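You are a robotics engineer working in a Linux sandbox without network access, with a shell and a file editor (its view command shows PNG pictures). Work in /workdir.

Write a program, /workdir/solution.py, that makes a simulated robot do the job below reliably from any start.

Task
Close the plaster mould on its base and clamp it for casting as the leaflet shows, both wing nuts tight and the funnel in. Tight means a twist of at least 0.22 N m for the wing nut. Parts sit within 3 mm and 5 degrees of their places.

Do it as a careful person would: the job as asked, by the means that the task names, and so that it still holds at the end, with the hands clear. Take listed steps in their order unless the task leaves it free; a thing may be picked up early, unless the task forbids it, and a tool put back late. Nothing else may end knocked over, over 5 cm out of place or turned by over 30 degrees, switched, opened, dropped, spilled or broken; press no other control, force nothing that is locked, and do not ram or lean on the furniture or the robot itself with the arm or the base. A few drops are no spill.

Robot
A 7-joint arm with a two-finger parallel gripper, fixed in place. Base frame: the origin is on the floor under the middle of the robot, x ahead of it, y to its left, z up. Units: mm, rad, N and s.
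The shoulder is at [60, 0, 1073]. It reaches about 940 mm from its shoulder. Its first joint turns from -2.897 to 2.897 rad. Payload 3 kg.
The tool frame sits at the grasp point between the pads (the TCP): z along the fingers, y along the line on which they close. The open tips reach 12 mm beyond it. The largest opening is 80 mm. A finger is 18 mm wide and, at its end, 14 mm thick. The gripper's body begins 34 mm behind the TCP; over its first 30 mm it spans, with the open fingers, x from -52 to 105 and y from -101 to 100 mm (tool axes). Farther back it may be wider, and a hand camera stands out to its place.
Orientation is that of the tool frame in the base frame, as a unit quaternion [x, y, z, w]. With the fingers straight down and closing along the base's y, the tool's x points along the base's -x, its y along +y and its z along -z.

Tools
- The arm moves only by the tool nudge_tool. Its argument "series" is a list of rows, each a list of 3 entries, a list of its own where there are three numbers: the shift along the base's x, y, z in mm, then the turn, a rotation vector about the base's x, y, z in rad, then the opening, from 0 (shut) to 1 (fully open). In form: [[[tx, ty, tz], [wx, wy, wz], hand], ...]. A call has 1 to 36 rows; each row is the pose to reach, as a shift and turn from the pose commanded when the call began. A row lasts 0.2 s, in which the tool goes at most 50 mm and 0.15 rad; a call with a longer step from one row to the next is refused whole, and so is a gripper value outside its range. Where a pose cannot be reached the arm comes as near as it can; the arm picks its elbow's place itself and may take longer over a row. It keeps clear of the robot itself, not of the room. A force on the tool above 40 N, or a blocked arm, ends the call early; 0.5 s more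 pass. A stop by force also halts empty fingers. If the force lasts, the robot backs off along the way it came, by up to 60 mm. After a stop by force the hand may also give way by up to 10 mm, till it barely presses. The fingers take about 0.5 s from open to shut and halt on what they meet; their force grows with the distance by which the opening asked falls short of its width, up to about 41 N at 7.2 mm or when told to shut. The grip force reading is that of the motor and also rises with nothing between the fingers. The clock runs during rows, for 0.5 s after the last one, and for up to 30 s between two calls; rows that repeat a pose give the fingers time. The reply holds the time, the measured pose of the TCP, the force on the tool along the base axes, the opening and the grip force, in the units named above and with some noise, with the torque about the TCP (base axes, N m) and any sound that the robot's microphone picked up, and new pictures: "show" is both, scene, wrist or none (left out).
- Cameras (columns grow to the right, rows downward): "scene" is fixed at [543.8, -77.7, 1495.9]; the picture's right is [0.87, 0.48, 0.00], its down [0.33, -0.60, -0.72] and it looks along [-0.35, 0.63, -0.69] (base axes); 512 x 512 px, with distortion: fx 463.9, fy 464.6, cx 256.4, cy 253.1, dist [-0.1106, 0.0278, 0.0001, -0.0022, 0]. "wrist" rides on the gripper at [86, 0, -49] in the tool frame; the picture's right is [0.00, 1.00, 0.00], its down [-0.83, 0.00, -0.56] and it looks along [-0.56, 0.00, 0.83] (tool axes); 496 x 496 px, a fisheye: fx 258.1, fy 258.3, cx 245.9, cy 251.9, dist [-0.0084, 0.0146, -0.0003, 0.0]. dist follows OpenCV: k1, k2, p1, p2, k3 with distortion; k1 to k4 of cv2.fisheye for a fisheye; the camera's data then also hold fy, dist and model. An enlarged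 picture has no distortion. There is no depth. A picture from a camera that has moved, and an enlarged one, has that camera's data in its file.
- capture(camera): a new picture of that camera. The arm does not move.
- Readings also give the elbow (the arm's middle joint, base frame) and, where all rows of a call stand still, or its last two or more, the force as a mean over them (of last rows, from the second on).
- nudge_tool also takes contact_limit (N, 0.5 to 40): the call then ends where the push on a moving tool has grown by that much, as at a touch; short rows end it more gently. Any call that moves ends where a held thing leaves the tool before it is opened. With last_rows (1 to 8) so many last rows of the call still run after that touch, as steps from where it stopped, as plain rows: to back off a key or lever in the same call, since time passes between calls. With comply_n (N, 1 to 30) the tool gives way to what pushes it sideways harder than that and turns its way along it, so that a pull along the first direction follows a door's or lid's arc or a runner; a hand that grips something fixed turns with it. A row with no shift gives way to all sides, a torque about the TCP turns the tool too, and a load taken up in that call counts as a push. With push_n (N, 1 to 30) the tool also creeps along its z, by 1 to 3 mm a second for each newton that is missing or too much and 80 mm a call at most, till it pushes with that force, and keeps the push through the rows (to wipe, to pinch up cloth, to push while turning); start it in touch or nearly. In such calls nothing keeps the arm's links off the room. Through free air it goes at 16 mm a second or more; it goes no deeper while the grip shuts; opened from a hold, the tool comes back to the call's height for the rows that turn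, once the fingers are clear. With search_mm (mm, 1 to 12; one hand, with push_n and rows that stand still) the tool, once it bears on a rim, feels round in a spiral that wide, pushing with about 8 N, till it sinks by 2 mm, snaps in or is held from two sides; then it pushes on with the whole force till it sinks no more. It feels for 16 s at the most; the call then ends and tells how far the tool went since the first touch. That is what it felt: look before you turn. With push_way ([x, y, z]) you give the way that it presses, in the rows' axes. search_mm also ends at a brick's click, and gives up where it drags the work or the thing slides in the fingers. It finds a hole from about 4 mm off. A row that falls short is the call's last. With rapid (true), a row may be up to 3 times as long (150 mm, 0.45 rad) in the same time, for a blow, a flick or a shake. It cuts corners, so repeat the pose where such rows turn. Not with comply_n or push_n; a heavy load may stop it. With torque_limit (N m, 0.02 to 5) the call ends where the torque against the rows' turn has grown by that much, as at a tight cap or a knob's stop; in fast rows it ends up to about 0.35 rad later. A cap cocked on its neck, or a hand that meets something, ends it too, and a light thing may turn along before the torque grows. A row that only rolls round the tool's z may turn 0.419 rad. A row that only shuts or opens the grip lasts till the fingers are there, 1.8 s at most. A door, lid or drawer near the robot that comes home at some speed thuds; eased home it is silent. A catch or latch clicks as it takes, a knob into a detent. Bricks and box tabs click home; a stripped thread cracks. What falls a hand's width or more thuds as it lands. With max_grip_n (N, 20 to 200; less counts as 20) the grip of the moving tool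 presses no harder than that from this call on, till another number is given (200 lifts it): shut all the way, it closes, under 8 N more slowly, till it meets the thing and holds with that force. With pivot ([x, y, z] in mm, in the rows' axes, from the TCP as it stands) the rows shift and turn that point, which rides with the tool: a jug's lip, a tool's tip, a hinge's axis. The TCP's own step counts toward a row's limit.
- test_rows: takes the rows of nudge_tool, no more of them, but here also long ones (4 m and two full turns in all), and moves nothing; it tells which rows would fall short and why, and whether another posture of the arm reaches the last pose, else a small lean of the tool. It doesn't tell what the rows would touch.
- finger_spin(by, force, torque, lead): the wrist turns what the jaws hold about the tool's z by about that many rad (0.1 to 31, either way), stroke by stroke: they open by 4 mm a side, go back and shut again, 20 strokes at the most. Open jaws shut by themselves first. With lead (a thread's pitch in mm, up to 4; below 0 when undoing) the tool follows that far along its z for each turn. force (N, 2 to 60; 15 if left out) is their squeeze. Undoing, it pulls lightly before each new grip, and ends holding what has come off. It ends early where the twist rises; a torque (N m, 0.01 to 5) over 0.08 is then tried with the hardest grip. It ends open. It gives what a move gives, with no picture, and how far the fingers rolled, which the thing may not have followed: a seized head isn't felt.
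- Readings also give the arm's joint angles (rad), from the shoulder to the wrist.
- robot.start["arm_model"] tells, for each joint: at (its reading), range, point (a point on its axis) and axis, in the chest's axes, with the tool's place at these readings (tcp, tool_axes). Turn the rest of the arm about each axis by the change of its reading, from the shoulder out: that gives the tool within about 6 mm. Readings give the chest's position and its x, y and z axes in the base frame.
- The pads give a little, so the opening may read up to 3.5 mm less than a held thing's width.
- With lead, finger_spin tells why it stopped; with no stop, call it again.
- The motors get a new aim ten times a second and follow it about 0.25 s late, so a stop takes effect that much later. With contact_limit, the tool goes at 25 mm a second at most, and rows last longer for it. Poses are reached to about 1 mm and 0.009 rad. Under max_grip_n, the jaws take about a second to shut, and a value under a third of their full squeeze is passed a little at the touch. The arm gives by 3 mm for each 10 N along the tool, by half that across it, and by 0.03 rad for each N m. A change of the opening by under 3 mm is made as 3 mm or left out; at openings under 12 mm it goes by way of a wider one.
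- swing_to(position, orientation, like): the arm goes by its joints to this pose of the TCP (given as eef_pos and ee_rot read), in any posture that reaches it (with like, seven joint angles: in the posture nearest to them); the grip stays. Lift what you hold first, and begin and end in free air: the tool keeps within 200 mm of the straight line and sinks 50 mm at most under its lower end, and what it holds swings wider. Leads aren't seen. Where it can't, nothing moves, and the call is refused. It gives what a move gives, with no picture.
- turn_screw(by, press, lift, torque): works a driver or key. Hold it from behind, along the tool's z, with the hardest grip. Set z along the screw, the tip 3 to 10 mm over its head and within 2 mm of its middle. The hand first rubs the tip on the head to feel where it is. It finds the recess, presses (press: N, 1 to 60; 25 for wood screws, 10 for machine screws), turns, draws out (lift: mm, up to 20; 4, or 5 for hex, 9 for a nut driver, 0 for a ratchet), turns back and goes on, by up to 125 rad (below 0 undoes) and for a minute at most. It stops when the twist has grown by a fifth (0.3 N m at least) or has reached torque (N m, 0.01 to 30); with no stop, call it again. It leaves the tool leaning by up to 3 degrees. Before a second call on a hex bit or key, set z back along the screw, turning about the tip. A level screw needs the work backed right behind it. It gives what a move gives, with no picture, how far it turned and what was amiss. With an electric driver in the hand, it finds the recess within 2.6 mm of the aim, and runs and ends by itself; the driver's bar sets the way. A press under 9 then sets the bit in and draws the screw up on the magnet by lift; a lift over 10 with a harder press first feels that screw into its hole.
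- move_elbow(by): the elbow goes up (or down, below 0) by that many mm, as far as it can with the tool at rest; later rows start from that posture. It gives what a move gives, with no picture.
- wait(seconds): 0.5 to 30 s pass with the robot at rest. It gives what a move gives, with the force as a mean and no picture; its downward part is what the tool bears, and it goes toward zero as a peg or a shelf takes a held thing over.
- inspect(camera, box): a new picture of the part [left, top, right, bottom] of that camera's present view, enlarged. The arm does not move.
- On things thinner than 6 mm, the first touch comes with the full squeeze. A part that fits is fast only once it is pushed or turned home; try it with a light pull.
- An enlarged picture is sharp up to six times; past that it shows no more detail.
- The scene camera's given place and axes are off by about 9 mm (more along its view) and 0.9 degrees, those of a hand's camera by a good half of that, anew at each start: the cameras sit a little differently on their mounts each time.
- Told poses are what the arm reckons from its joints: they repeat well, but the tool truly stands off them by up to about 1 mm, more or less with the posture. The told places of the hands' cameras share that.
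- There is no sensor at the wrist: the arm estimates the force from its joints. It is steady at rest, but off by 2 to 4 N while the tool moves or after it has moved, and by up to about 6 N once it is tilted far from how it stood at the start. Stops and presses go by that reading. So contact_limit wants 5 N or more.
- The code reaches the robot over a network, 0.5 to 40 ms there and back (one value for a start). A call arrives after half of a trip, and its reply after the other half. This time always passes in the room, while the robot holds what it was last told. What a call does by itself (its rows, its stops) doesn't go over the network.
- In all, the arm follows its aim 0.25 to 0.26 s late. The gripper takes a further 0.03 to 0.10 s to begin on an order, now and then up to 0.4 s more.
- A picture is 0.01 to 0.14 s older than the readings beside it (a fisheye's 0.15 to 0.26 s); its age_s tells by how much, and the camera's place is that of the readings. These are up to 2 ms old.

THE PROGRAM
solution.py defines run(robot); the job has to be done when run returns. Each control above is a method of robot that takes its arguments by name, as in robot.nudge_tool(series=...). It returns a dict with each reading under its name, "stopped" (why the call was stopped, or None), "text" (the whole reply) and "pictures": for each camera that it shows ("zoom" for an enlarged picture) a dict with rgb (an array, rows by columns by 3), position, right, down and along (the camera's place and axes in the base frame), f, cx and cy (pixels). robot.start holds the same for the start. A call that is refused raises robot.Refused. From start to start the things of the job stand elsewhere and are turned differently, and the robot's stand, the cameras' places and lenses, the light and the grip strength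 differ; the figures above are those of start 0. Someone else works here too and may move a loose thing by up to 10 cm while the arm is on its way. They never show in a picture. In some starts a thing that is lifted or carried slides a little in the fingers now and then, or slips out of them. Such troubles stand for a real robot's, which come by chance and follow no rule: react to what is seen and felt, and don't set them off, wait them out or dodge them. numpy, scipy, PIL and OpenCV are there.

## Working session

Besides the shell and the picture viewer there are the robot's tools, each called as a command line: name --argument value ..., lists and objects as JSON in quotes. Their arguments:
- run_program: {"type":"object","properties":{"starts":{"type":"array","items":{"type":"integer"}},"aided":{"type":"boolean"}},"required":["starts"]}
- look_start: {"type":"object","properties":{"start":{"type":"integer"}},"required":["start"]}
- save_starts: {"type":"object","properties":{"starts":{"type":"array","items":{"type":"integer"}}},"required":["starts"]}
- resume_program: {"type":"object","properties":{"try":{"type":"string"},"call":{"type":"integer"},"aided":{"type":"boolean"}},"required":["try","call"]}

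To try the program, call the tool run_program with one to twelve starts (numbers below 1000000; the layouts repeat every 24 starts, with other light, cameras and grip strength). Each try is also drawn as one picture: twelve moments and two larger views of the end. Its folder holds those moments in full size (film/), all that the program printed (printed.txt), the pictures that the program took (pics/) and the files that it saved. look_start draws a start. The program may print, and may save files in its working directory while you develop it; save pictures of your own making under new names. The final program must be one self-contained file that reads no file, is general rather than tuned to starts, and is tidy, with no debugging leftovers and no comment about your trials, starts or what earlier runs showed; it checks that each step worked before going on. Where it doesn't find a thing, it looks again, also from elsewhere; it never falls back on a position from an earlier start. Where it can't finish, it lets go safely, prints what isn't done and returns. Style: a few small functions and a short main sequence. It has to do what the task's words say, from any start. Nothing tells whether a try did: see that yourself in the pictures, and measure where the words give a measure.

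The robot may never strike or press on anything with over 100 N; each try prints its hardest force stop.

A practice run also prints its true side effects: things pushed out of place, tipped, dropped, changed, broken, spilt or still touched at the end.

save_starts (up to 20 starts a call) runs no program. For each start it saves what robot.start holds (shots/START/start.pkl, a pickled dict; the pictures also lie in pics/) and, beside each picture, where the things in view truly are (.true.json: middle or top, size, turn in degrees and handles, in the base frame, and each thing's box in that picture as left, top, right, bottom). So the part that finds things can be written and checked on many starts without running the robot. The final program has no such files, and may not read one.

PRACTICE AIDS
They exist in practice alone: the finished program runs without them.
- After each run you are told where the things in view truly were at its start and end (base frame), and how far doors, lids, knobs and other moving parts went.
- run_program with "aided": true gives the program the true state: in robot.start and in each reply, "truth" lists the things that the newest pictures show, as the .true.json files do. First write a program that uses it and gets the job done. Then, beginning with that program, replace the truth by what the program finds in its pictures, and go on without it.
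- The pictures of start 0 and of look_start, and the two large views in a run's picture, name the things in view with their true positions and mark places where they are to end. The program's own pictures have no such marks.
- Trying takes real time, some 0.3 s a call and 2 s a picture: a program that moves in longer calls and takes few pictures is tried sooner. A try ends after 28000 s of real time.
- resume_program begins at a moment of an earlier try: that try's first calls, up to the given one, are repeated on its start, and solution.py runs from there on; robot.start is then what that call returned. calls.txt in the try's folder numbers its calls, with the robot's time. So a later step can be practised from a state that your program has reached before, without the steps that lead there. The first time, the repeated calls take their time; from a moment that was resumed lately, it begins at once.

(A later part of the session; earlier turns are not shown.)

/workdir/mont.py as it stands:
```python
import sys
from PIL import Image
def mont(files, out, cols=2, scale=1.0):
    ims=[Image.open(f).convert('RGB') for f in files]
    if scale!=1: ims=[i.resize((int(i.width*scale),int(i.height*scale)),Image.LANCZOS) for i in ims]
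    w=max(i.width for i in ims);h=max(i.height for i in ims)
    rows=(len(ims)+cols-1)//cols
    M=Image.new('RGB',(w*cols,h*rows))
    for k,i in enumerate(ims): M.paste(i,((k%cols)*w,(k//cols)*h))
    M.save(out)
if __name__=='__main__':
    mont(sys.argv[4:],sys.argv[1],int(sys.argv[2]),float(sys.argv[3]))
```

View /workdir/v/a.png

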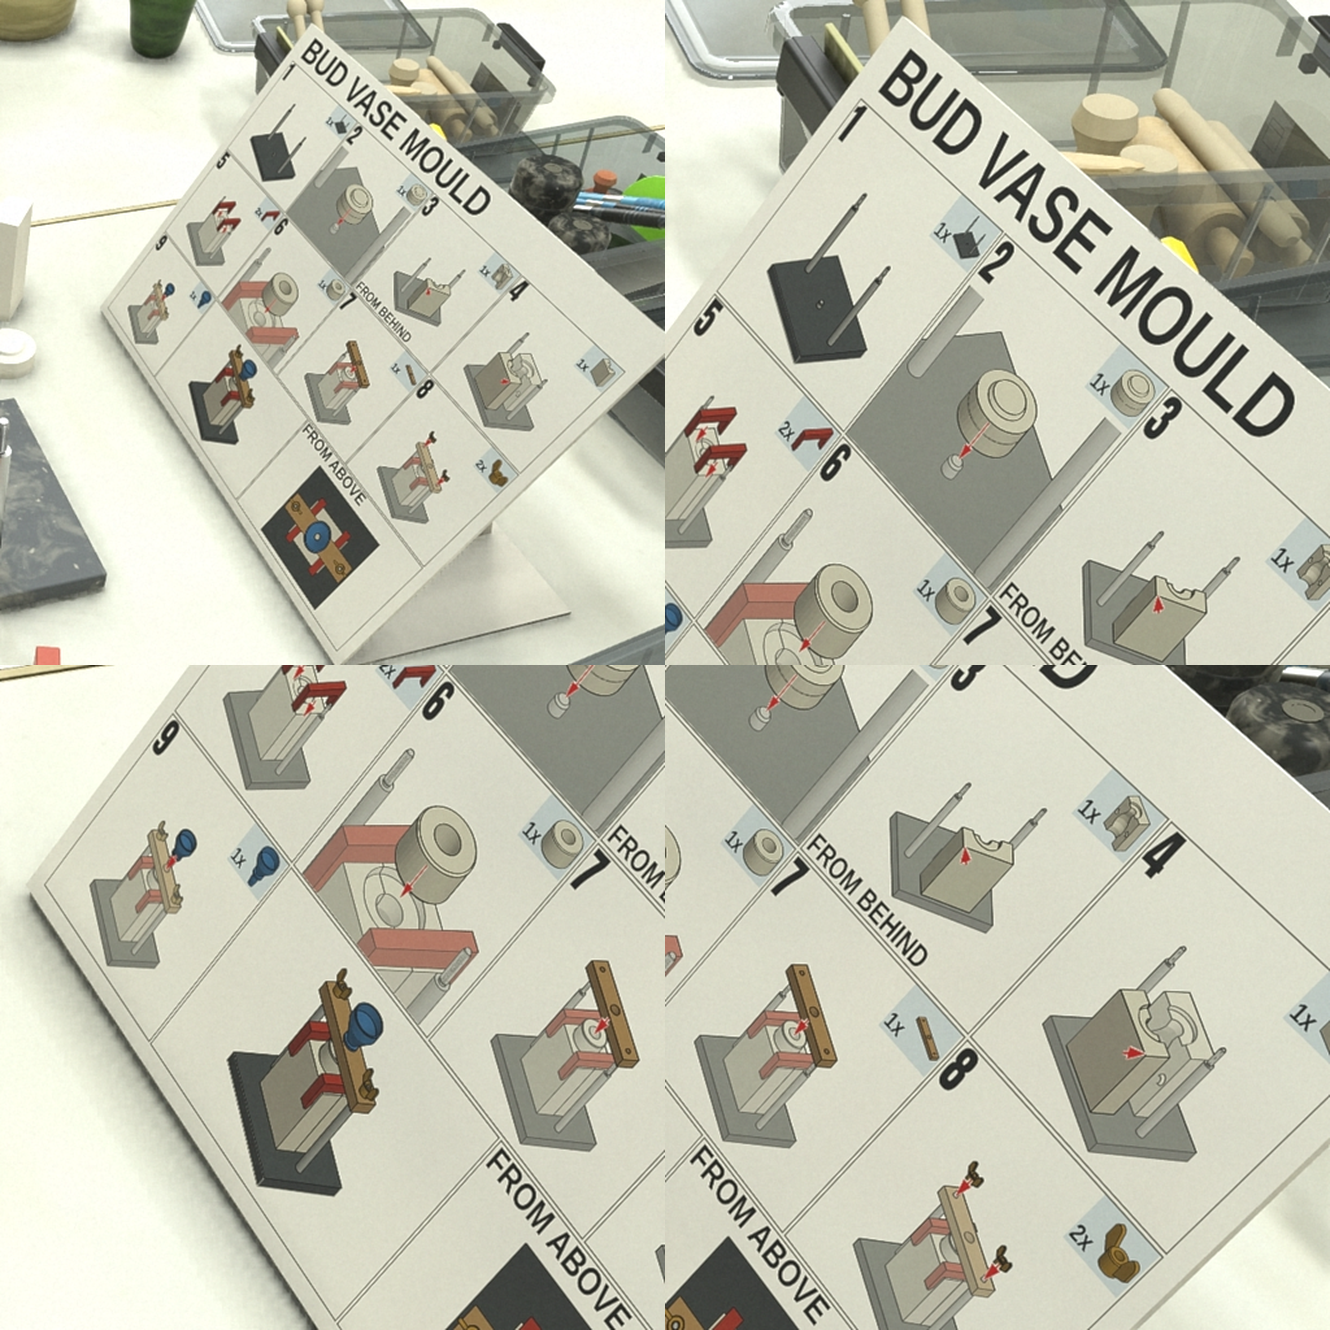

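View /workdir/v/b.png

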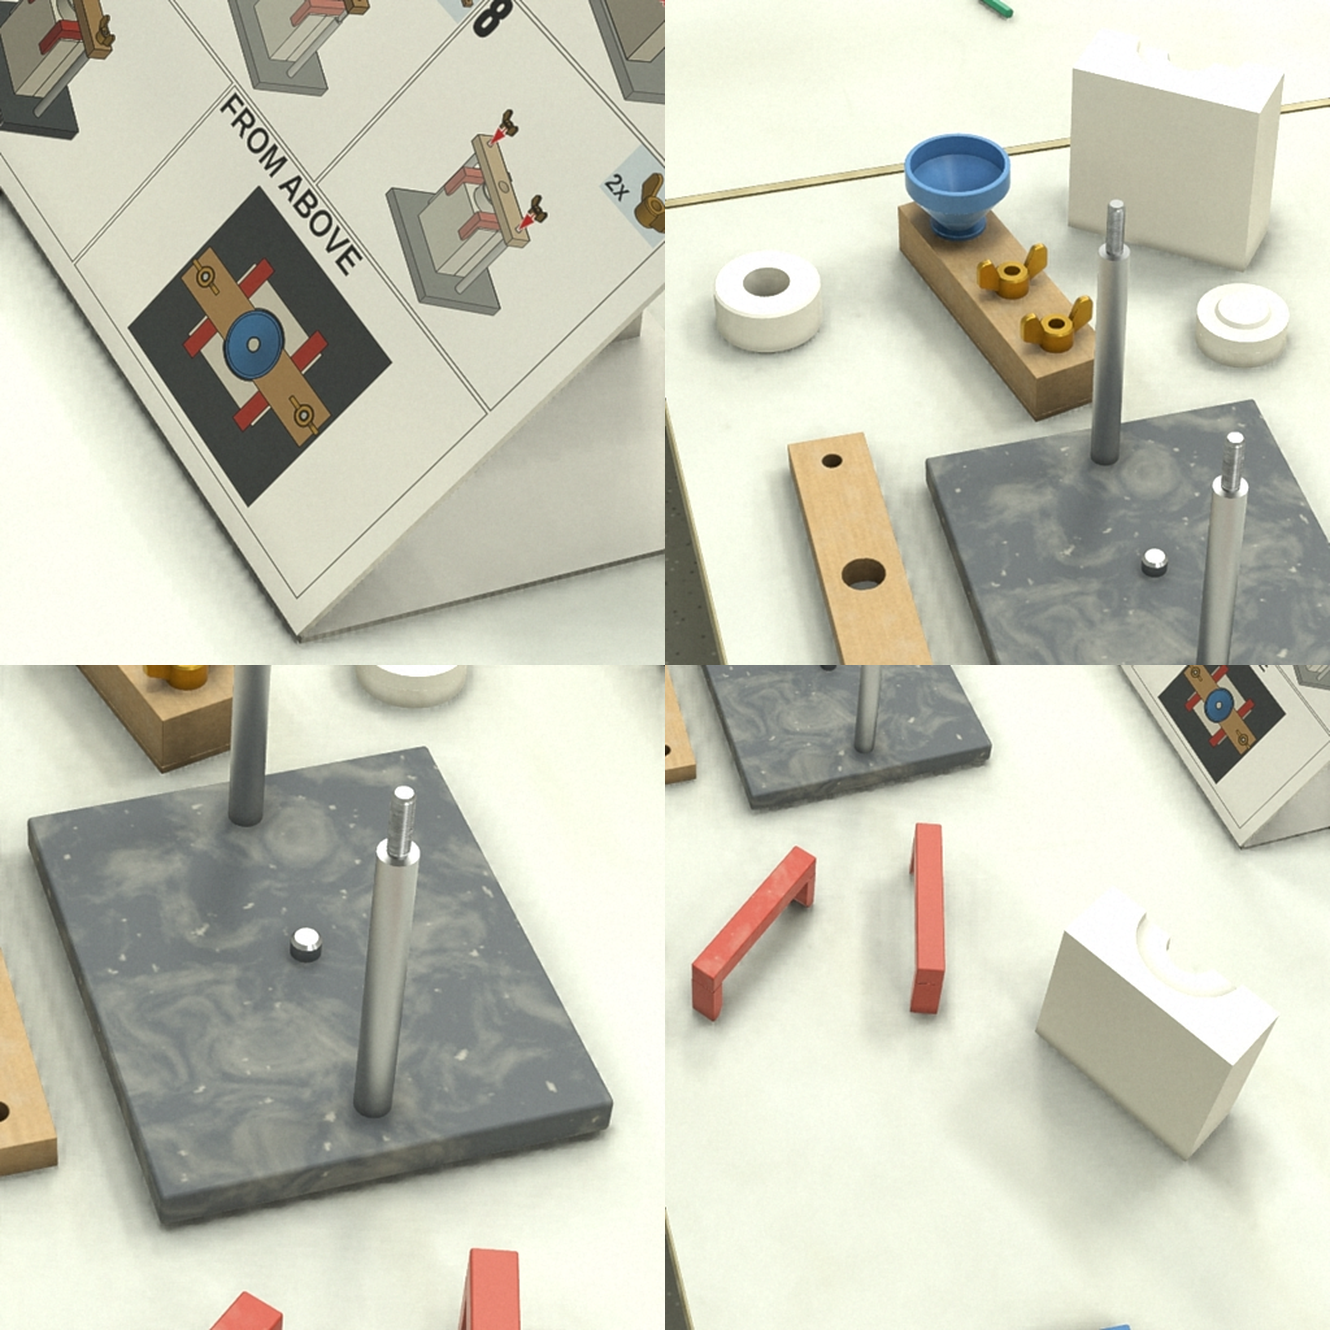

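View /workdir/runs/002_start0/film.png

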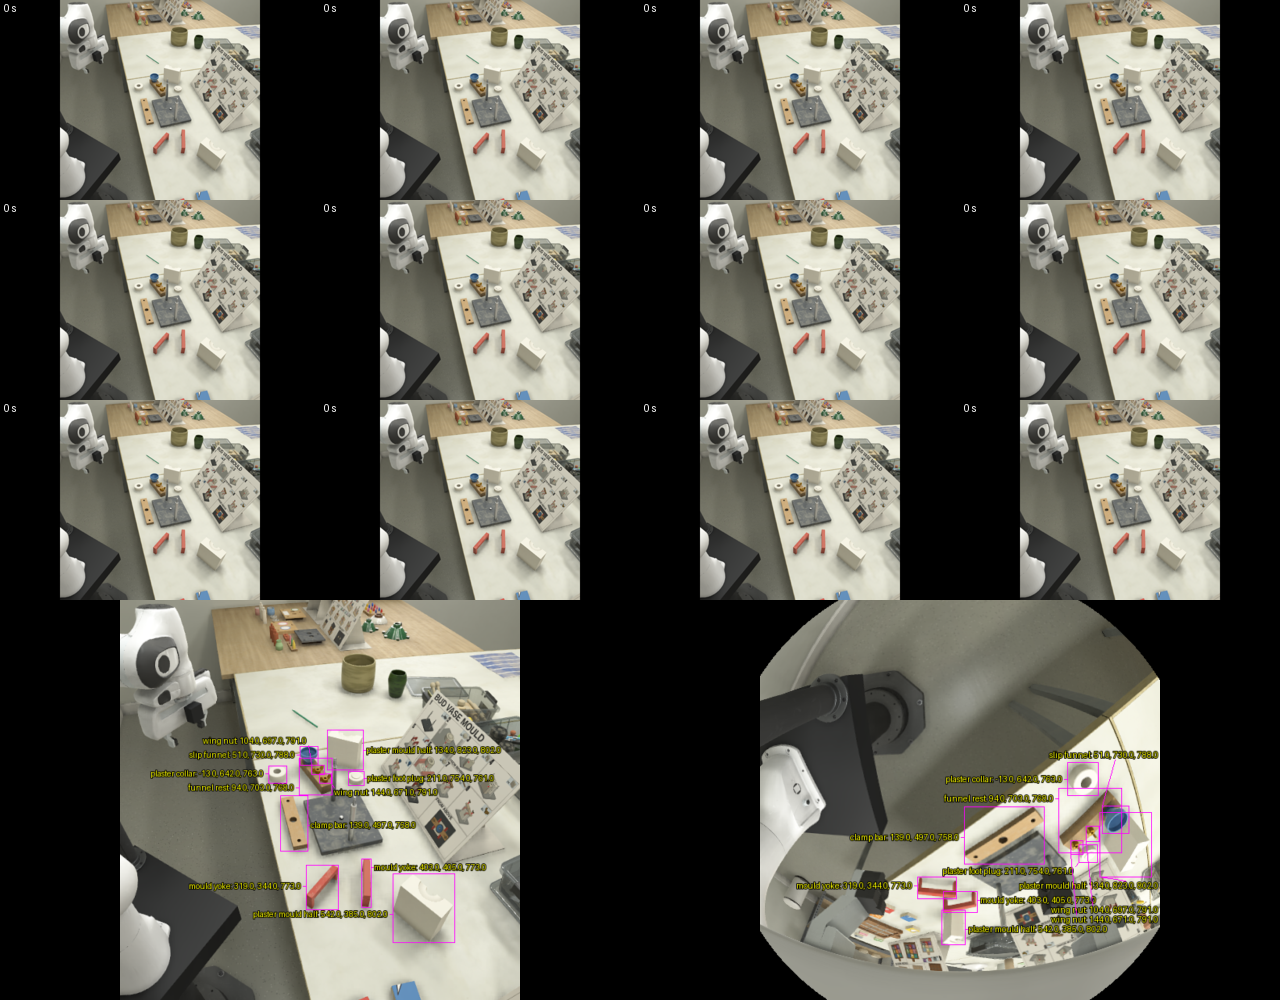

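```bash
cd /workdir; ls shots/1/pics; python3 mont.py v/a.png 3 1.0 shots/{1,2,3,4,5,6}/pics/000_scene.png; python3 mont.py v/b.png 3 1.0 shots/{7,8,9,10,11,0}/pics/000_scene.png
python3 - <<'EOF'
import pickle, json
for s in range(12):
    d=pickle.load(open(f'shots/{s}/start.pkl','rb'))
    print(s, d['eef_pos'], d['ee_rot'], d['joint angles'], d['chest position'], d['arm_model']['point'][0])
    for c in ('scene','wrist'):
        p=d['pictures'][c]
        print('   ',c,{k:(v.tolist() if hasattr(v,'tolist') else v) for k,v in p.items() if k!='rgb'}, p['rgb'].shape)
    T={}
    for t in json.load(open(f'shots/{s}/pics/000_scene.true.json'))['things']:
        print('      ',t['name'],t['centre'],t['size'],t['yaw'],t['foot_top_z'])
EOF
```

```text
000_scene.json
000_scene.png
000_scene.true.json
000_wrist.json
000_wrist.png
000_wrist.true.json
0 [-87.3, 404.3, 1033.0] [0.001, 1.0, 0.0, 0.0] [1.698, -0.314, 0.216, 2.506, 0.084, 0.944, 1.857] [-0.2, 0.0, 1073.1] [60.0, 0.0, 0.0]
    scene {'position': [543.8, -77.7, 1495.9], 'right': [0.8746, 0.4848, 0.0], 'down': [0.3342, -0.6029, -0.7244], 'along': [-0.3512, 0.6336, -0.6894], 'f': 463.9, 'cx': 256.4, 'cy': 253.1, 'fy': 464.6, 'dist': [-0.1106, 0.0278, 0.0001, -0.0022, 0.0], 'model': 'radial', 'age_s': 0.024} (512, 512, 3)
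    wrist {'position': [-173.2, 405.2, 1081.3], 'right': [0.0014, 1.0, -0.0013], 'down': [0.8273, -0.0004, 0.5619], 'along': [0.5619, -0.0019, -0.8273], 'f': 258.1, 'cx': 245.9, 'cy': 251.9, 'fy': 258.3, 'dist': [-0.0084, 0.0146, -0.0003, 0.0], 'model': 'fisheye', 'age_s': 0.183} (496, 496, 3)
       plaster foot plug [211.0, 754.0, 761.0] [48.0, 48.0, 21.0] 126.0 [750.0, 771.0]
       plaster mould half [134.0, 823.0, 802.0] [104.0, 47.0, 105.0] -173.0 [750.0, 855.0]
       plaster mould half [542.0, 385.0, 802.0] [104.0, 47.0, 105.0] 162.0 [750.0, 855.0]
       mould yoke [319.0, 344.0, 773.0] [16.0, 103.0, 47.0] -7.0 [750.0, 797.0]
       mould yoke [403.0, 405.0, 773.0] [16.0, 103.0, 47.0] 25.0 [750.0, 797.0]
       plaster collar [-13.0, 642.0, 763.0] [56.0, 56.0, 26.0] 72.0 [750.0, 776.0]
       clamp bar [139.0, 497.0, 758.0] [190.0, 38.0, 16.0] -46.0 [750.0, 766.0]
       slip funnel [51.0, 730.0, 788.0] [56.0, 56.0, 64.0] 148.0 [756.0, 820.0]
       wing nut [104.0, 697.0, 791.0] [40.0, 18.0, 23.0] 58.0 [780.0, 803.0]
       wing nut [144.0, 671.0, 791.0] [40.0, 18.0, 23.0] 58.0 [780.0, 803.0]
       funnel rest [94.0, 703.0, 768.0] [160.0, 44.0, 37.0] -32.0 [750.0, 787.0]
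1 [463.8, 284.1, 1081.0] [0.0, 1.0, 0.0, 0.0] [0.592, -0.168, 0.021, 2.234, 0.003, 1.075, 0.611] [-0.1, 0.0, 1073.0] [60.0, 0.0, 0.0]
    scene {'position': [-228.7, 762.8, 1489.6], 'right': [-0.4404, -0.8978, 0.0], 'down': [-0.604, 0.2962, -0.7399], 'along': [0.6643, -0.3258, -0.6727], 'f': 403.9, 'cx': 256.4, 'cy': 253.1, 'fy': 404.5, 'dist': [-0.1106, 0.0278, 0.0001, -0.0022, 0.0], 'model': 'radial', 'age_s': 0.037} (512, 512, 3)
    wrist {'position': [378.4, 283.3, 1129.2], 'right': [0.0002, 1.0, -0.0006], 'down': [0.8269, 0.0002, 0.5623], 'along': [0.5623, -0.0005, -0.8269], 'f': 258.1, 'cx': 245.9, 'cy': 251.9, 'fy': 258.3, 'dist': [-0.0084, 0.0146, -0.0003, 0.0], 'model': 'fisheye', 'age_s': 0.204} (496, 496, 3)
       plaster foot plug [427.0, 661.0, 761.0] [48.0, 48.0, 21.0] -130.0 [750.0, 771.0]
       plaster mould half [289.0, 748.0, 802.0] [104.0, 47.0, 105.0] 176.0 [750.0, 855.0]
       plaster mould half [647.0, 397.0, 802.0] [104.0, 47.0, 105.0] -53.0 [750.0, 855.0]
       mould yoke [488.0, 234.0, 773.0] [16.0, 103.0, 47.0] 35.0 [750.0, 797.0]
       mould yoke [552.0, 318.0, 773.0] [16.0, 103.0, 47.0] -149.0 [750.0, 797.0]
       plaster collar [201.0, 468.0, 763.0] [56.0, 56.0, 26.0] 48.0 [750.0, 776.0]
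       clamp bar [327.0, 340.0, 758.0] [190.0, 38.0, 16.0] 148.0 [750.0, 766.0]
       slip funnel [152.0, 624.0, 788.0] [56.0, 56.0, 64.0] 148.0 [756.0, 820.0]
       wing nut [205.0, 592.0, 791.0] [40.0, 18.0, 23.0] 58.0 [780.0, 803.0]
       wing nut [246.0, 567.0, 791.0] [40.0, 18.0, 23.0] 58.0 [780.0, 803.0]
       casting base [396.0, 495.0, 835.0] [200.0, 170.0, 170.0] -45.0 [750.0, 920.0]
       red picture tile [658.0, 71.0, 757.0] [48.0, 48.0, 15.0] 140.0 [750.0, 765.0]
       blue picture tile [721.0, 141.0, 757.0] [48.0, 48.0, 15.0] -140.0 [750.0, 765.0]
2 [361.0, 421.8, 1099.6] [0.0, 1.0, 0.0, 0.0] [0.944, -0.108, 0.005, 2.119, 0.0, 1.131, 0.951] [-0.1, 0.0, 1073.0] [60.0, 0.0, 0.0]
    scene {'position': [-480.7, 795.3, 1806.5], 'right': [-0.3513, -0.9363, 0.0], 'down': [-0.6962, 0.2613, -0.6686], 'along': [0.626, -0.2349, -0.7436], 'f': 587.4, 'cx': 256.4, 'cy': 253.1, 'fy': 588.2, 'dist': [-0.1106, 0.0278, 0.0001, -0.0022, 0.0], 'model': 'radial', 'age_s': 0.048} (512, 512, 3)
    wrist {'position': [275.6, 421.4, 1148.1], 'right': [0.0012, 1.0, -0.0006], 'down': [0.8274, -0.0007, 0.5617], 'along': [0.5617, -0.001, -0.8274], 'f': 258.1, 'cx': 245.9, 'cy': 251.9, 'fy': 258.3, 'dist': [-0.0084, 0.0146, -0.0003, 0.0], 'model': 'fisheye', 'age_s': 0.222} (496, 496, 3)
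       plaster foot plug [437.0, 655.0, 761.0] [48.0, 48.0, 21.0] 164.0 [750.0, 771.0]
       plaster mould half [226.0, 834.0, 802.0] [104.0, 47.0, 105.0] 44.0 [750.0, 855.0]
       plaster mould half [518.0, 478.0, 802.0] [104.0, 47.0, 105.0] -64.0 [750.0, 855.0]
       mould yoke [493.0, 294.0, 773.0] [16.0, 103.0, 47.0] -86.0 [750.0, 797.0]
       mould yoke [431.0, 390.0, 773.0] [16.0, 103.0, 47.0] 33.0 [750.0, 797.0]
       plaster collar [181.0, 521.0, 763.0] [56.0, 56.0, 26.0] 145.0 [750.0, 776.0]
       clamp bar [293.0, 383.0, 758.0] [190.0, 38.0, 16.0] -50.0 [750.0, 766.0]
       slip funnel [114.0, 750.0, 788.0] [56.0, 56.0, 64.0] 125.0 [756.0, 820.0]
       wing nut [150.0, 700.0, 791.0] [40.0, 18.0, 23.0] 35.0 [780.0, 803.0]
       wing nut [178.0, 661.0, 791.0] [40.0, 18.0, 23.0] 35.0 [780.0, 803.0]
       casting base [325.0, 566.0, 835.0] [200.0, 170.0, 170.0] -45.0 [750.0, 920.0]
3 [402.6, 81.7, 1063.8] [0.0, 1.0, 0.0, 0.001] [0.234, -0.611, 0.0, 2.672, 0.0, 1.079, 0.234] [-0.0, -0.1, 1072.9] [60.0, 0.0, 0.0]
    scene {'position': [348.8, -463.6, 1509.4], 'right': [0.9031, -0.4294, 0.0], 'down': [-0.3199, -0.6727, -0.6672], 'along': [0.2865, 0.6025, -0.7449], 'f': 428.4, 'cx': 256.4, 'cy': 253.1, 'fy': 429.0, 'dist': [-0.1106, 0.0278, 0.0001, -0.0022, 0.0], 'model': 'radial', 'age_s': 0.044} (512, 512, 3)
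    wrist {'position': [316.6, 80.7, 1112.6], 'right': [-0.0004, 1.0, 0.0008], 'down': [0.8265, -0.0, 0.5629], 'along': [0.5629, 0.0009, -0.8265], 'f': 258.1, 'cx': 245.9, 'cy': 251.9, 'fy': 258.3, 'dist': [-0.0084, 0.0146, -0.0003, 0.0], 'model': 'fisheye', 'age_s': 0.22} (496, 496, 3)
       plaster foot plug [847.0, 162.0, 761.0] [48.0, 48.0, 21.0] 70.0 [750.0, 771.0]
       plaster mould half [551.0, 323.0, 802.0] [104.0, 47.0, 105.0] -61.0 [750.0, 855.0]
       plaster mould half [712.0, -85.0, 802.0] [104.0, 47.0, 105.0] 0.0 [750.0, 855.0]
       mould yoke [589.0, -183.0, 773.0] [16.0, 103.0, 47.0] 161.0 [750.0, 797.0]
       mould yoke [807.0, -161.0, 773.0] [16.0, 103.0, 47.0] 172.0 [750.0, 797.0]
       plaster collar [837.0, 299.0, 763.0] [56.0, 56.0, 26.0] 93.0 [750.0, 776.0]
       clamp bar [528.0, 77.0, 758.0] [190.0, 38.0, 16.0] -86.0 [750.0, 766.0]
       slip funnel [670.0, 366.0, 788.0] [56.0, 56.0, 64.0] 91.0 [756.0, 820.0]
       wing nut [671.0, 304.0, 791.0] [40.0, 18.0, 23.0] 1.0 [780.0, 803.0]
       wing nut [672.0, 256.0, 791.0] [40.0, 18.0, 23.0] 1.0 [780.0, 803.0]
       casting base [680.0, 70.0, 835.0] [200.0, 170.0, 170.0] -90.0 [750.0, 920.0]
4 [109.1, 423.2, 1046.3] [0.0, 1.0, -0.001, -0.001] [1.311, -0.339, 0.14, 2.496, 0.058, 0.984, 1.41] [0.0, 0.1, 1073.0] [60.0, 0.0, 0.0]
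    scene {'position': [409.9, -150.1, 1541.9], 'right': [0.9953, 0.0968, 0.0], 'down': [0.0681, -0.6998, -0.7111], 'along': [-0.0689, 0.7078, -0.7031], 'f': 405.7, 'cx': 256.4, 'cy': 253.1, 'fy': 406.3, 'dist': [-0.1106, 0.0278, 0.0001, -0.0022, 0.0], 'model': 'radial', 'age_s': 0.045} (512, 512, 3)
    wrist {'position': [22.9, 424.6, 1094.5], 'right': [0.0003, 1.0, -0.0025], 'down': [0.8285, 0.0011, 0.5598], 'along': [0.5598, -0.0022, -0.8285], 'f': 258.1, 'cx': 245.9, 'cy': 251.9, 'fy': 258.3, 'dist': [-0.0084, 0.0146, -0.0003, 0.0], 'model': 'fisheye', 'age_s': 0.229} (496, 496, 3)
       plaster foot plug [168.0, 567.0, 761.0] [48.0, 48.0, 21.0] 150.0 [750.0, 771.0]
       plaster mould half [235.0, 784.0, 802.0] [104.0, 47.0, 105.0] -72.0 [750.0, 855.0]
       plaster mould half [662.0, 341.0, 802.0] [104.0, 47.0, 105.0] -54.0 [750.0, 855.0]
       mould yoke [452.0, 352.0, 773.0] [16.0, 103.0, 47.0] 14.0 [750.0, 797.0]
       mould yoke [577.0, 449.0, 773.0] [16.0, 103.0, 47.0] 160.0 [750.0, 797.0]
       plaster collar [61.0, 653.0, 763.0] [56.0, 56.0, 26.0] 34.0 [750.0, 776.0]
       clamp bar [280.0, 427.0, 758.0] [190.0, 38.0, 16.0] -40.0 [750.0, 766.0]
       slip funnel [134.0, 729.0, 788.0] [56.0, 56.0, 64.0] 142.0 [756.0, 820.0]
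       wing nut [183.0, 691.0, 791.0] [40.0, 18.0, 23.0] 52.0 [780.0, 803.0]
       wing nut [221.0, 661.0, 791.0] [40.0, 18.0, 23.0] 52.0 [780.0, 803.0]
       casting base [361.0, 530.0, 835.0] [200.0, 170.0, 170.0] -45.0 [750.0, 920.0]
       funnel rest [174.0, 698.0, 768.0] [160.0, 44.0, 37.0] -38.0 [750.0, 787.0]
5 [384.6, 305.6, 1043.3] [0.001, 1.0, 0.002, 0.0] [0.752, -0.274, 0.002, 2.447, 0.003, 0.965, 0.756] [-0.1, -0.2, 1073.1] [60.0, 0.0, 0.0]
    scene {'position': [-572.7, 661.7, 1752.8], 'right': [-0.1709, -0.9853, 0.0], 'down': [-0.6701, 0.1162, -0.7331], 'along': [0.7223, -0.1252, -0.6801], 'f': 612.9, 'cx': 256.4, 'cy': 253.1, 'fy': 613.8, 'dist': [-0.1106, 0.0278, 0.0001, -0.0022, 0.0], 'model': 'radial', 'age_s': 0.016} (512, 512, 3)
    wrist {'position': [297.5, 305.7, 1091.7], 'right': [0.0022, 1.0, 0.004], 'down': [0.8267, -0.0041, 0.5628], 'along': [0.5628, 0.002, -0.8267], 'f': 258.1, 'cx': 245.9, 'cy': 251.9, 'fy': 258.3, 'dist': [-0.0084, 0.0146, -0.0003, 0.0], 'model': 'fisheye', 'age_s': 0.259} (496, 496, 3)
       plaster foot plug [125.0, 560.0, 761.0] [48.0, 48.0, 21.0] -54.0 [750.0, 771.0]
       plaster mould half [216.0, 852.0, 802.0] [104.0, 47.0, 105.0] -62.0 [750.0, 855.0]
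       plaster mould half [575.0, 358.0, 802.0] [104.0, 47.0, 105.0] 69.0 [750.0, 855.0]
       mould yoke [521.0, 464.0, 773.0] [16.0, 103.0, 47.0] 28.0 [750.0, 797.0]
       mould yoke [422.0, 337.0, 773.0] [16.0, 103.0, 47.0] -93.0 [750.0, 797.0]
       plaster collar [265.0, 742.0, 763.0] [56.0, 56.0, 26.0] -14.0 [750.0, 776.0]
       clamp bar [244.0, 453.0, 758.0] [190.0, 38.0, 16.0] -48.0 [750.0, 766.0]
       slip funnel [126.0, 769.0, 788.0] [56.0, 56.0, 64.0] 131.0 [756.0, 820.0]
       wing nut [167.0, 723.0, 791.0] [40.0, 18.0, 23.0] 41.0 [780.0, 803.0]
       wing nut [198.0, 687.0, 791.0] [40.0, 18.0, 23.0] 41.0 [780.0, 803.0]
       casting base [325.0, 566.0, 835.0] [200.0, 170.0, 170.0] -45.0 [750.0, 920.0]
       red picture tile [587.0, 141.0, 757.0] [48.0, 48.0, 15.0] 140.0 [750.0, 765.0]
       blue picture tile [651.0, 212.0, 757.0] [48.0, 48.0, 15.0] -140.0 [750.0, 765.0]
6 [402.2, 271.4, 1021.2] [0.0, 1.0, 0.0, 0.0] [0.663, -0.271, 0.007, 2.503, 0.002, 0.908, 0.668] [-0.3, 0.1, 1073.1] [60.0, 0.0, 0.0]
    scene {'position': [-156.3, 682.1, 1571.3], 'right': [-0.2908, -0.9568, 0.0], 'down': [-0.7581, 0.2305, -0.61], 'along': [0.5836, -0.1774, -0.7924], 'f': 446.9, 'cx': 256.4, 'cy': 253.1, 'fy': 447.6, 'dist': [-0.1106, 0.0278, 0.0001, -0.0022, 0.0], 'model': 'radial', 'age_s': 0.087} (512, 512, 3)
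    wrist {'position': [316.6, 272.6, 1069.4], 'right': [-0.0006, 1.0, -0.0006], 'down': [0.827, 0.0008, 0.5622], 'along': [0.5622, -0.0002, -0.827], 'f': 258.1, 'cx': 245.9, 'cy': 251.9, 'fy': 258.3, 'dist': [-0.0084, 0.0146, -0.0003, 0.0], 'model': 'fisheye', 'age_s': 0.229} (496, 496, 3)
       plaster foot plug [257.0, 572.0, 761.0] [48.0, 48.0, 21.0] -49.0 [750.0, 771.0]
       plaster mould half [299.0, 846.0, 802.0] [104.0, 47.0, 105.0] 165.0 [750.0, 855.0]
       plaster mould half [674.0, 492.0, 802.0] [104.0, 47.0, 105.0] 110.0 [750.0, 855.0]
       mould yoke [601.0, 365.0, 773.0] [16.0, 103.0, 47.0] 135.0 [750.0, 797.0]
       mould yoke [504.0, 418.0, 773.0] [16.0, 103.0, 47.0] 45.0 [750.0, 797.0]
       plaster collar [107.0, 645.0, 763.0] [56.0, 56.0, 26.0] -101.0 [750.0, 776.0]
       clamp bar [396.0, 436.0, 758.0] [190.0, 38.0, 16.0] -56.0 [750.0, 766.0]
       slip funnel [211.0, 732.0, 788.0] [56.0, 56.0, 64.0] 134.0 [756.0, 820.0]
       wing nut [254.0, 687.0, 791.0] [40.0, 18.0, 23.0] 44.0 [780.0, 803.0]
       wing nut [288.0, 653.0, 791.0] [40.0, 18.0, 23.0] 44.0 [780.0, 803.0]
       red picture tile [693.0, 177.0, 757.0] [48.0, 48.0, 15.0] 140.0 [750.0, 765.0]
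       casting base [431.0, 601.0, 835.0] [200.0, 170.0, 170.0] -45.0 [750.0, 920.0]
       blue picture tile [757.0, 247.0, 757.0] [48.0, 48.0, 15.0] -140.0 [750.0, 765.0]
7 [414.1, 252.5, 1097.4] [0.0, 1.0, 0.0, 0.0] [0.611, -0.361, 0.009, 2.384, 0.003, 1.119, 0.616] [0.0, -0.0, 1073.2] [60.0, 0.0, 0.0]
    scene {'position': [-163.0, 460.4, 1567.3], 'right': [0.0666, -0.9978, 0.0], 'down': [-0.7733, -0.0516, -0.632], 'along': [0.6306, 0.0421, -0.775], 'f': 471.7, 'cx': 256.4, 'cy': 253.1, 'fy': 472.4, 'dist': [-0.1106, 0.0278, 0.0001, -0.0022, 0.0], 'model': 'radial', 'age_s': 0.116} (512, 512, 3)
    wrist {'position': [327.8, 253.1, 1145.6], 'right': [-0.0002, 1.0, -0.0008], 'down': [0.8268, 0.0006, 0.5626], 'along': [0.5626, -0.0005, -0.8268], 'f': 258.1, 'cx': 245.9, 'cy': 251.9, 'fy': 258.3, 'dist': [-0.0084, 0.0146, -0.0003, 0.0], 'model': 'fisheye', 'age_s': 0.21} (496, 496, 3)
       plaster foot plug [231.0, 529.0, 761.0] [48.0, 48.0, 21.0] -105.0 [750.0, 771.0]
       plaster mould half [362.0, 807.0, 802.0] [104.0, 47.0, 105.0] -106.0 [750.0, 855.0]
       plaster mould half [523.0, 698.0, 802.0] [104.0, 47.0, 105.0] 148.0 [750.0, 855.0]
       mould yoke [604.0, 258.0, 773.0] [16.0, 103.0, 47.0] 80.0 [750.0, 797.0]
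       mould yoke [656.0, 357.0, 773.0] [16.0, 103.0, 47.0] -172.0 [750.0, 797.0]
       plaster collar [162.0, 668.0, 763.0] [56.0, 56.0, 26.0] -66.0 [750.0, 776.0]
       clamp bar [413.0, 400.0, 758.0] [190.0, 38.0, 16.0] -31.0 [750.0, 766.0]
       slip funnel [233.0, 748.0, 788.0] [56.0, 56.0, 64.0] 129.0 [756.0, 820.0]
       wing nut [271.0, 699.0, 791.0] [40.0, 18.0, 23.0] 39.0 [780.0, 803.0]
       wing nut [302.0, 662.0, 791.0] [40.0, 18.0, 23.0] 39.0 [780.0, 803.0]
8 [406.9, 351.3, 1090.7] [-0.001, 1.0, 0.0, 0.0] [0.787, -0.176, 0.005, 2.217, 0.0, 1.1, 0.791] [-0.1, -0.1, 1073.1] [60.0, 0.0, 0.0]
    scene {'position': [-347.7, 665.8, 1402.0], 'right': [-0.2422, -0.9702, 0.0], 'down': [-0.5844, 0.1459, -0.7982], 'along': [0.7745, -0.1934, -0.6024], 'f': 433.9, 'cx': 256.4, 'cy': 253.1, 'fy': 434.5, 'dist': [-0.1106, 0.0278, 0.0001, -0.0022, 0.0], 'model': 'radial', 'age_s': 0.087} (512, 512, 3)
    wrist {'position': [321.7, 350.5, 1139.1], 'right': [-0.001, 1.0, -0.0007], 'down': [0.8273, 0.0012, 0.5617], 'along': [0.5617, -0.0, -0.8273], 'f': 258.1, 'cx': 245.9, 'cy': 251.9, 'fy': 258.3, 'dist': [-0.0084, 0.0146, -0.0003, 0.0], 'model': 'fisheye', 'age_s': 0.207} (496, 496, 3)
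       plaster foot plug [211.0, 802.0, 761.0] [48.0, 48.0, 21.0] 19.0 [750.0, 771.0]
       plaster mould half [303.0, 721.0, 802.0] [104.0, 47.0, 105.0] 150.0 [750.0, 855.0]
       plaster mould half [513.0, 435.0, 802.0] [104.0, 47.0, 105.0] -108.0 [750.0, 855.0]
       mould yoke [560.0, 307.0, 773.0] [16.0, 103.0, 47.0] 149.0 [750.0, 797.0]
       mould yoke [595.0, 507.0, 773.0] [16.0, 103.0, 47.0] -109.0 [750.0, 797.0]
       plaster collar [143.0, 579.0, 763.0] [56.0, 56.0, 26.0] -97.0 [750.0, 776.0]
       clamp bar [285.0, 429.0, 758.0] [190.0, 38.0, 16.0] -47.0 [750.0, 766.0]
       slip funnel [133.0, 727.0, 788.0] [56.0, 56.0, 64.0] 138.0 [756.0, 820.0]
       wing nut [179.0, 686.0, 791.0] [40.0, 18.0, 23.0] 48.0 [780.0, 803.0]
       wing nut [214.0, 654.0, 791.0] [40.0, 18.0, 23.0] 48.0 [780.0, 803.0]
       casting base [361.0, 530.0, 835.0] [200.0, 170.0, 170.0] -45.0 [750.0, 920.0]
9 [248.0, 442.7, 1078.9] [0.0, 1.0, 0.0, 0.0] [1.147, -0.204, 0.021, 2.279, 0.005, 1.066, 1.166] [-0.1, 0.1, 1072.9] [60.0, 0.0, 0.0]
    scene {'position': [-94.1, 889.8, 1495.3], 'right': [-0.6024, -0.7982, 0.0], 'down': [-0.6031, 0.4551, -0.655], 'along': [0.5229, -0.3946, -0.7556], 'f': 442.1, 'cx': 256.4, 'cy': 253.1, 'fy': 442.8, 'dist': [-0.1106, 0.0278, 0.0001, -0.0022, 0.0], 'model': 'radial', 'age_s': 0.024} (512, 512, 3)
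    wrist {'position': [162.9, 443.2, 1127.3], 'right': [-0.0003, 1.0, -0.0001], 'down': [0.8267, 0.0003, 0.5627], 'along': [0.5627, 0.0001, -0.8267], 'f': 258.1, 'cx': 245.9, 'cy': 251.9, 'fy': 258.3, 'dist': [-0.0084, 0.0146, -0.0003, 0.0], 'model': 'fisheye', 'age_s': 0.193} (496, 496, 3)
       plaster foot plug [246.0, 605.0, 761.0] [48.0, 48.0, 21.0] 90.0 [750.0, 771.0]
       plaster mould half [375.0, 792.0, 802.0] [104.0, 47.0, 105.0] -102.0 [750.0, 855.0]
       plaster mould half [557.0, 657.0, 802.0] [104.0, 47.0, 105.0] -47.0 [750.0, 855.0]
       mould yoke [623.0, 304.0, 773.0] [16.0, 103.0, 47.0] 43.0 [750.0, 797.0]
       mould yoke [567.0, 429.0, 773.0] [16.0, 103.0, 47.0] 94.0 [750.0, 797.0]
       plaster collar [143.0, 704.0, 763.0] [56.0, 56.0, 26.0] -76.0 [750.0, 776.0]
       clamp bar [368.0, 456.0, 758.0] [190.0, 38.0, 16.0] -35.0 [750.0, 766.0]
       slip funnel [261.0, 749.0, 788.0] [56.0, 56.0, 64.0] 119.0 [756.0, 820.0]
       wing nut [291.0, 695.0, 791.0] [40.0, 18.0, 23.0] 29.0 [780.0, 803.0]
       wing nut [314.0, 653.0, 791.0] [40.0, 18.0, 23.0] 29.0 [780.0, 803.0]
       casting base [467.0, 566.0, 835.0] [200.0, 170.0, 170.0] -45.0 [750.0, 920.0]
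       funnel rest [285.0, 706.0, 768.0] [160.0, 44.0, 37.0] -61.0 [750.0, 787.0]
10 [-6.6, 427.7, 1021.2] [-0.001, 1.0, -0.001, 0.001] [0.902, -0.401, 0.801, 2.503, 0.349, 0.958, 1.454] [-0.0, -0.1, 1073.0] [60.0, 0.0, 0.0]
    scene {'position': [-293.6, 722.6, 1476.5], 'right': [-0.2892, -0.9573, 0.0], 'down': [-0.6404, 0.1935, -0.7433], 'along': [0.7115, -0.215, -0.669], 'f': 474.9, 'cx': 256.4, 'cy': 253.1, 'fy': 475.6, 'dist': [-0.1106, 0.0278, 0.0001, -0.0022, 0.0], 'model': 'radial', 'age_s': 0.06} (512, 512, 3)
    wrist {'position': [-91.8, 428.0, 1069.5], 'right': [-0.0003, 1.0, -0.0018], 'down': [0.8269, 0.0013, 0.5624], 'along': [0.5624, -0.0013, -0.827], 'f': 258.1, 'cx': 245.9, 'cy': 251.9, 'fy': 258.3, 'dist': [-0.0084, 0.0146, -0.0003, 0.0], 'model': 'fisheye', 'age_s': 0.212} (496, 496, 3)
       plaster foot plug [240.0, 768.0, 761.0] [48.0, 48.0, 21.0] -28.0 [750.0, 771.0]
       plaster mould half [345.0, 700.0, 802.0] [104.0, 47.0, 105.0] 70.0 [750.0, 855.0]
       plaster mould half [694.0, 450.0, 802.0] [104.0, 47.0, 105.0] 26.0 [750.0, 855.0]
       mould yoke [522.0, 400.0, 773.0] [16.0, 103.0, 47.0] -79.0 [750.0, 797.0]
       mould yoke [548.0, 234.0, 773.0] [16.0, 103.0, 47.0] 76.0 [750.0, 797.0]
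       plaster collar [105.0, 663.0, 763.0] [56.0, 56.0, 26.0] -122.0 [750.0, 776.0]
       clamp bar [342.0, 344.0, 758.0] [190.0, 38.0, 16.0] 143.0 [750.0, 766.0]
       slip funnel [219.0, 680.0, 788.0] [56.0, 56.0, 64.0] 131.0 [756.0, 820.0]
       wing nut [260.0, 634.0, 791.0] [40.0, 18.0, 23.0] 41.0 [780.0, 803.0]
       wing nut [292.0, 598.0, 791.0] [40.0, 18.0, 23.0] 41.0 [780.0, 803.0]
       funnel rest [252.0, 643.0, 768.0] [160.0, 44.0, 37.0] -49.0 [750.0, 787.0]
11 [40.6, 377.4, 997.3] [0.001, 1.0, 0.0, -0.001] [1.216, -0.454, 0.415, 2.704, 0.236, 0.871, 1.443] [0.1, -0.0, 1072.8] [60.0, 0.0, 0.0]
    scene {'position': [341.3, -87.4, 1573.5], 'right': [0.9997, 0.0243, 0.0], 'down': [0.0186, -0.7641, -0.6448], 'along': [-0.0157, 0.6446, -0.7643], 'f': 477.2, 'cx': 256.4, 'cy': 253.1, 'fy': 477.9, 'dist': [-0.1106, 0.0278, 0.0001, -0.0022, 0.0], 'model': 'radial', 'age_s': 0.038} (512, 512, 3)
    wrist {'position': [-44.9, 376.5, 1045.4], 'right': [-0.0001, 1.0, -0.0002], 'down': [0.8284, 0.0002, 0.56], 'along': [0.56, -0.0, -0.8284], 'f': 258.1, 'cx': 245.9, 'cy': 251.9, 'fy': 258.3, 'dist': [-0.0084, 0.0146, -0.0003, 0.0], 'model': 'fisheye', 'age_s': 0.257} (496, 496, 3)
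       plaster foot plug [122.0, 555.0, 761.0] [48.0, 48.0, 21.0] 153.0 [750.0, 771.0]
       plaster mould half [305.0, 740.0, 802.0] [104.0, 47.0, 105.0] -86.0 [750.0, 855.0]
       plaster mould half [584.0, 365.0, 802.0] [104.0, 47.0, 105.0] 153.0 [750.0, 855.0]
       mould yoke [415.0, 287.0, 773.0] [16.0, 103.0, 47.0] -104.0 [750.0, 797.0]
       mould yoke [506.0, 444.0, 773.0] [16.0, 103.0, 47.0] -73.0 [750.0, 797.0]
       plaster collar [107.0, 647.0, 763.0] [56.0, 56.0, 26.0] 51.0 [750.0, 776.0]
       clamp bar [262.0, 431.0, 758.0] [190.0, 38.0, 16.0] -55.0 [750.0, 766.0]
       slip funnel [134.0, 726.0, 788.0] [56.0, 56.0, 64.0] 138.0 [756.0, 820.0]
       wing nut [180.0, 684.0, 791.0] [40.0, 18.0, 23.0] 48.0 [780.0, 803.0]
       wing nut [216.0, 651.0, 791.0] [40.0, 18.0, 23.0] 48.0 [780.0, 803.0]
       funnel rest [171.0, 692.0, 768.0] [160.0, 44.0, 37.0] -42.0 [750.0, 787.0]
       casting base [361.0, 530.0, 835.0] [200.0, 170.0, 170.0] -45.0 [750.0, 920.0]
```

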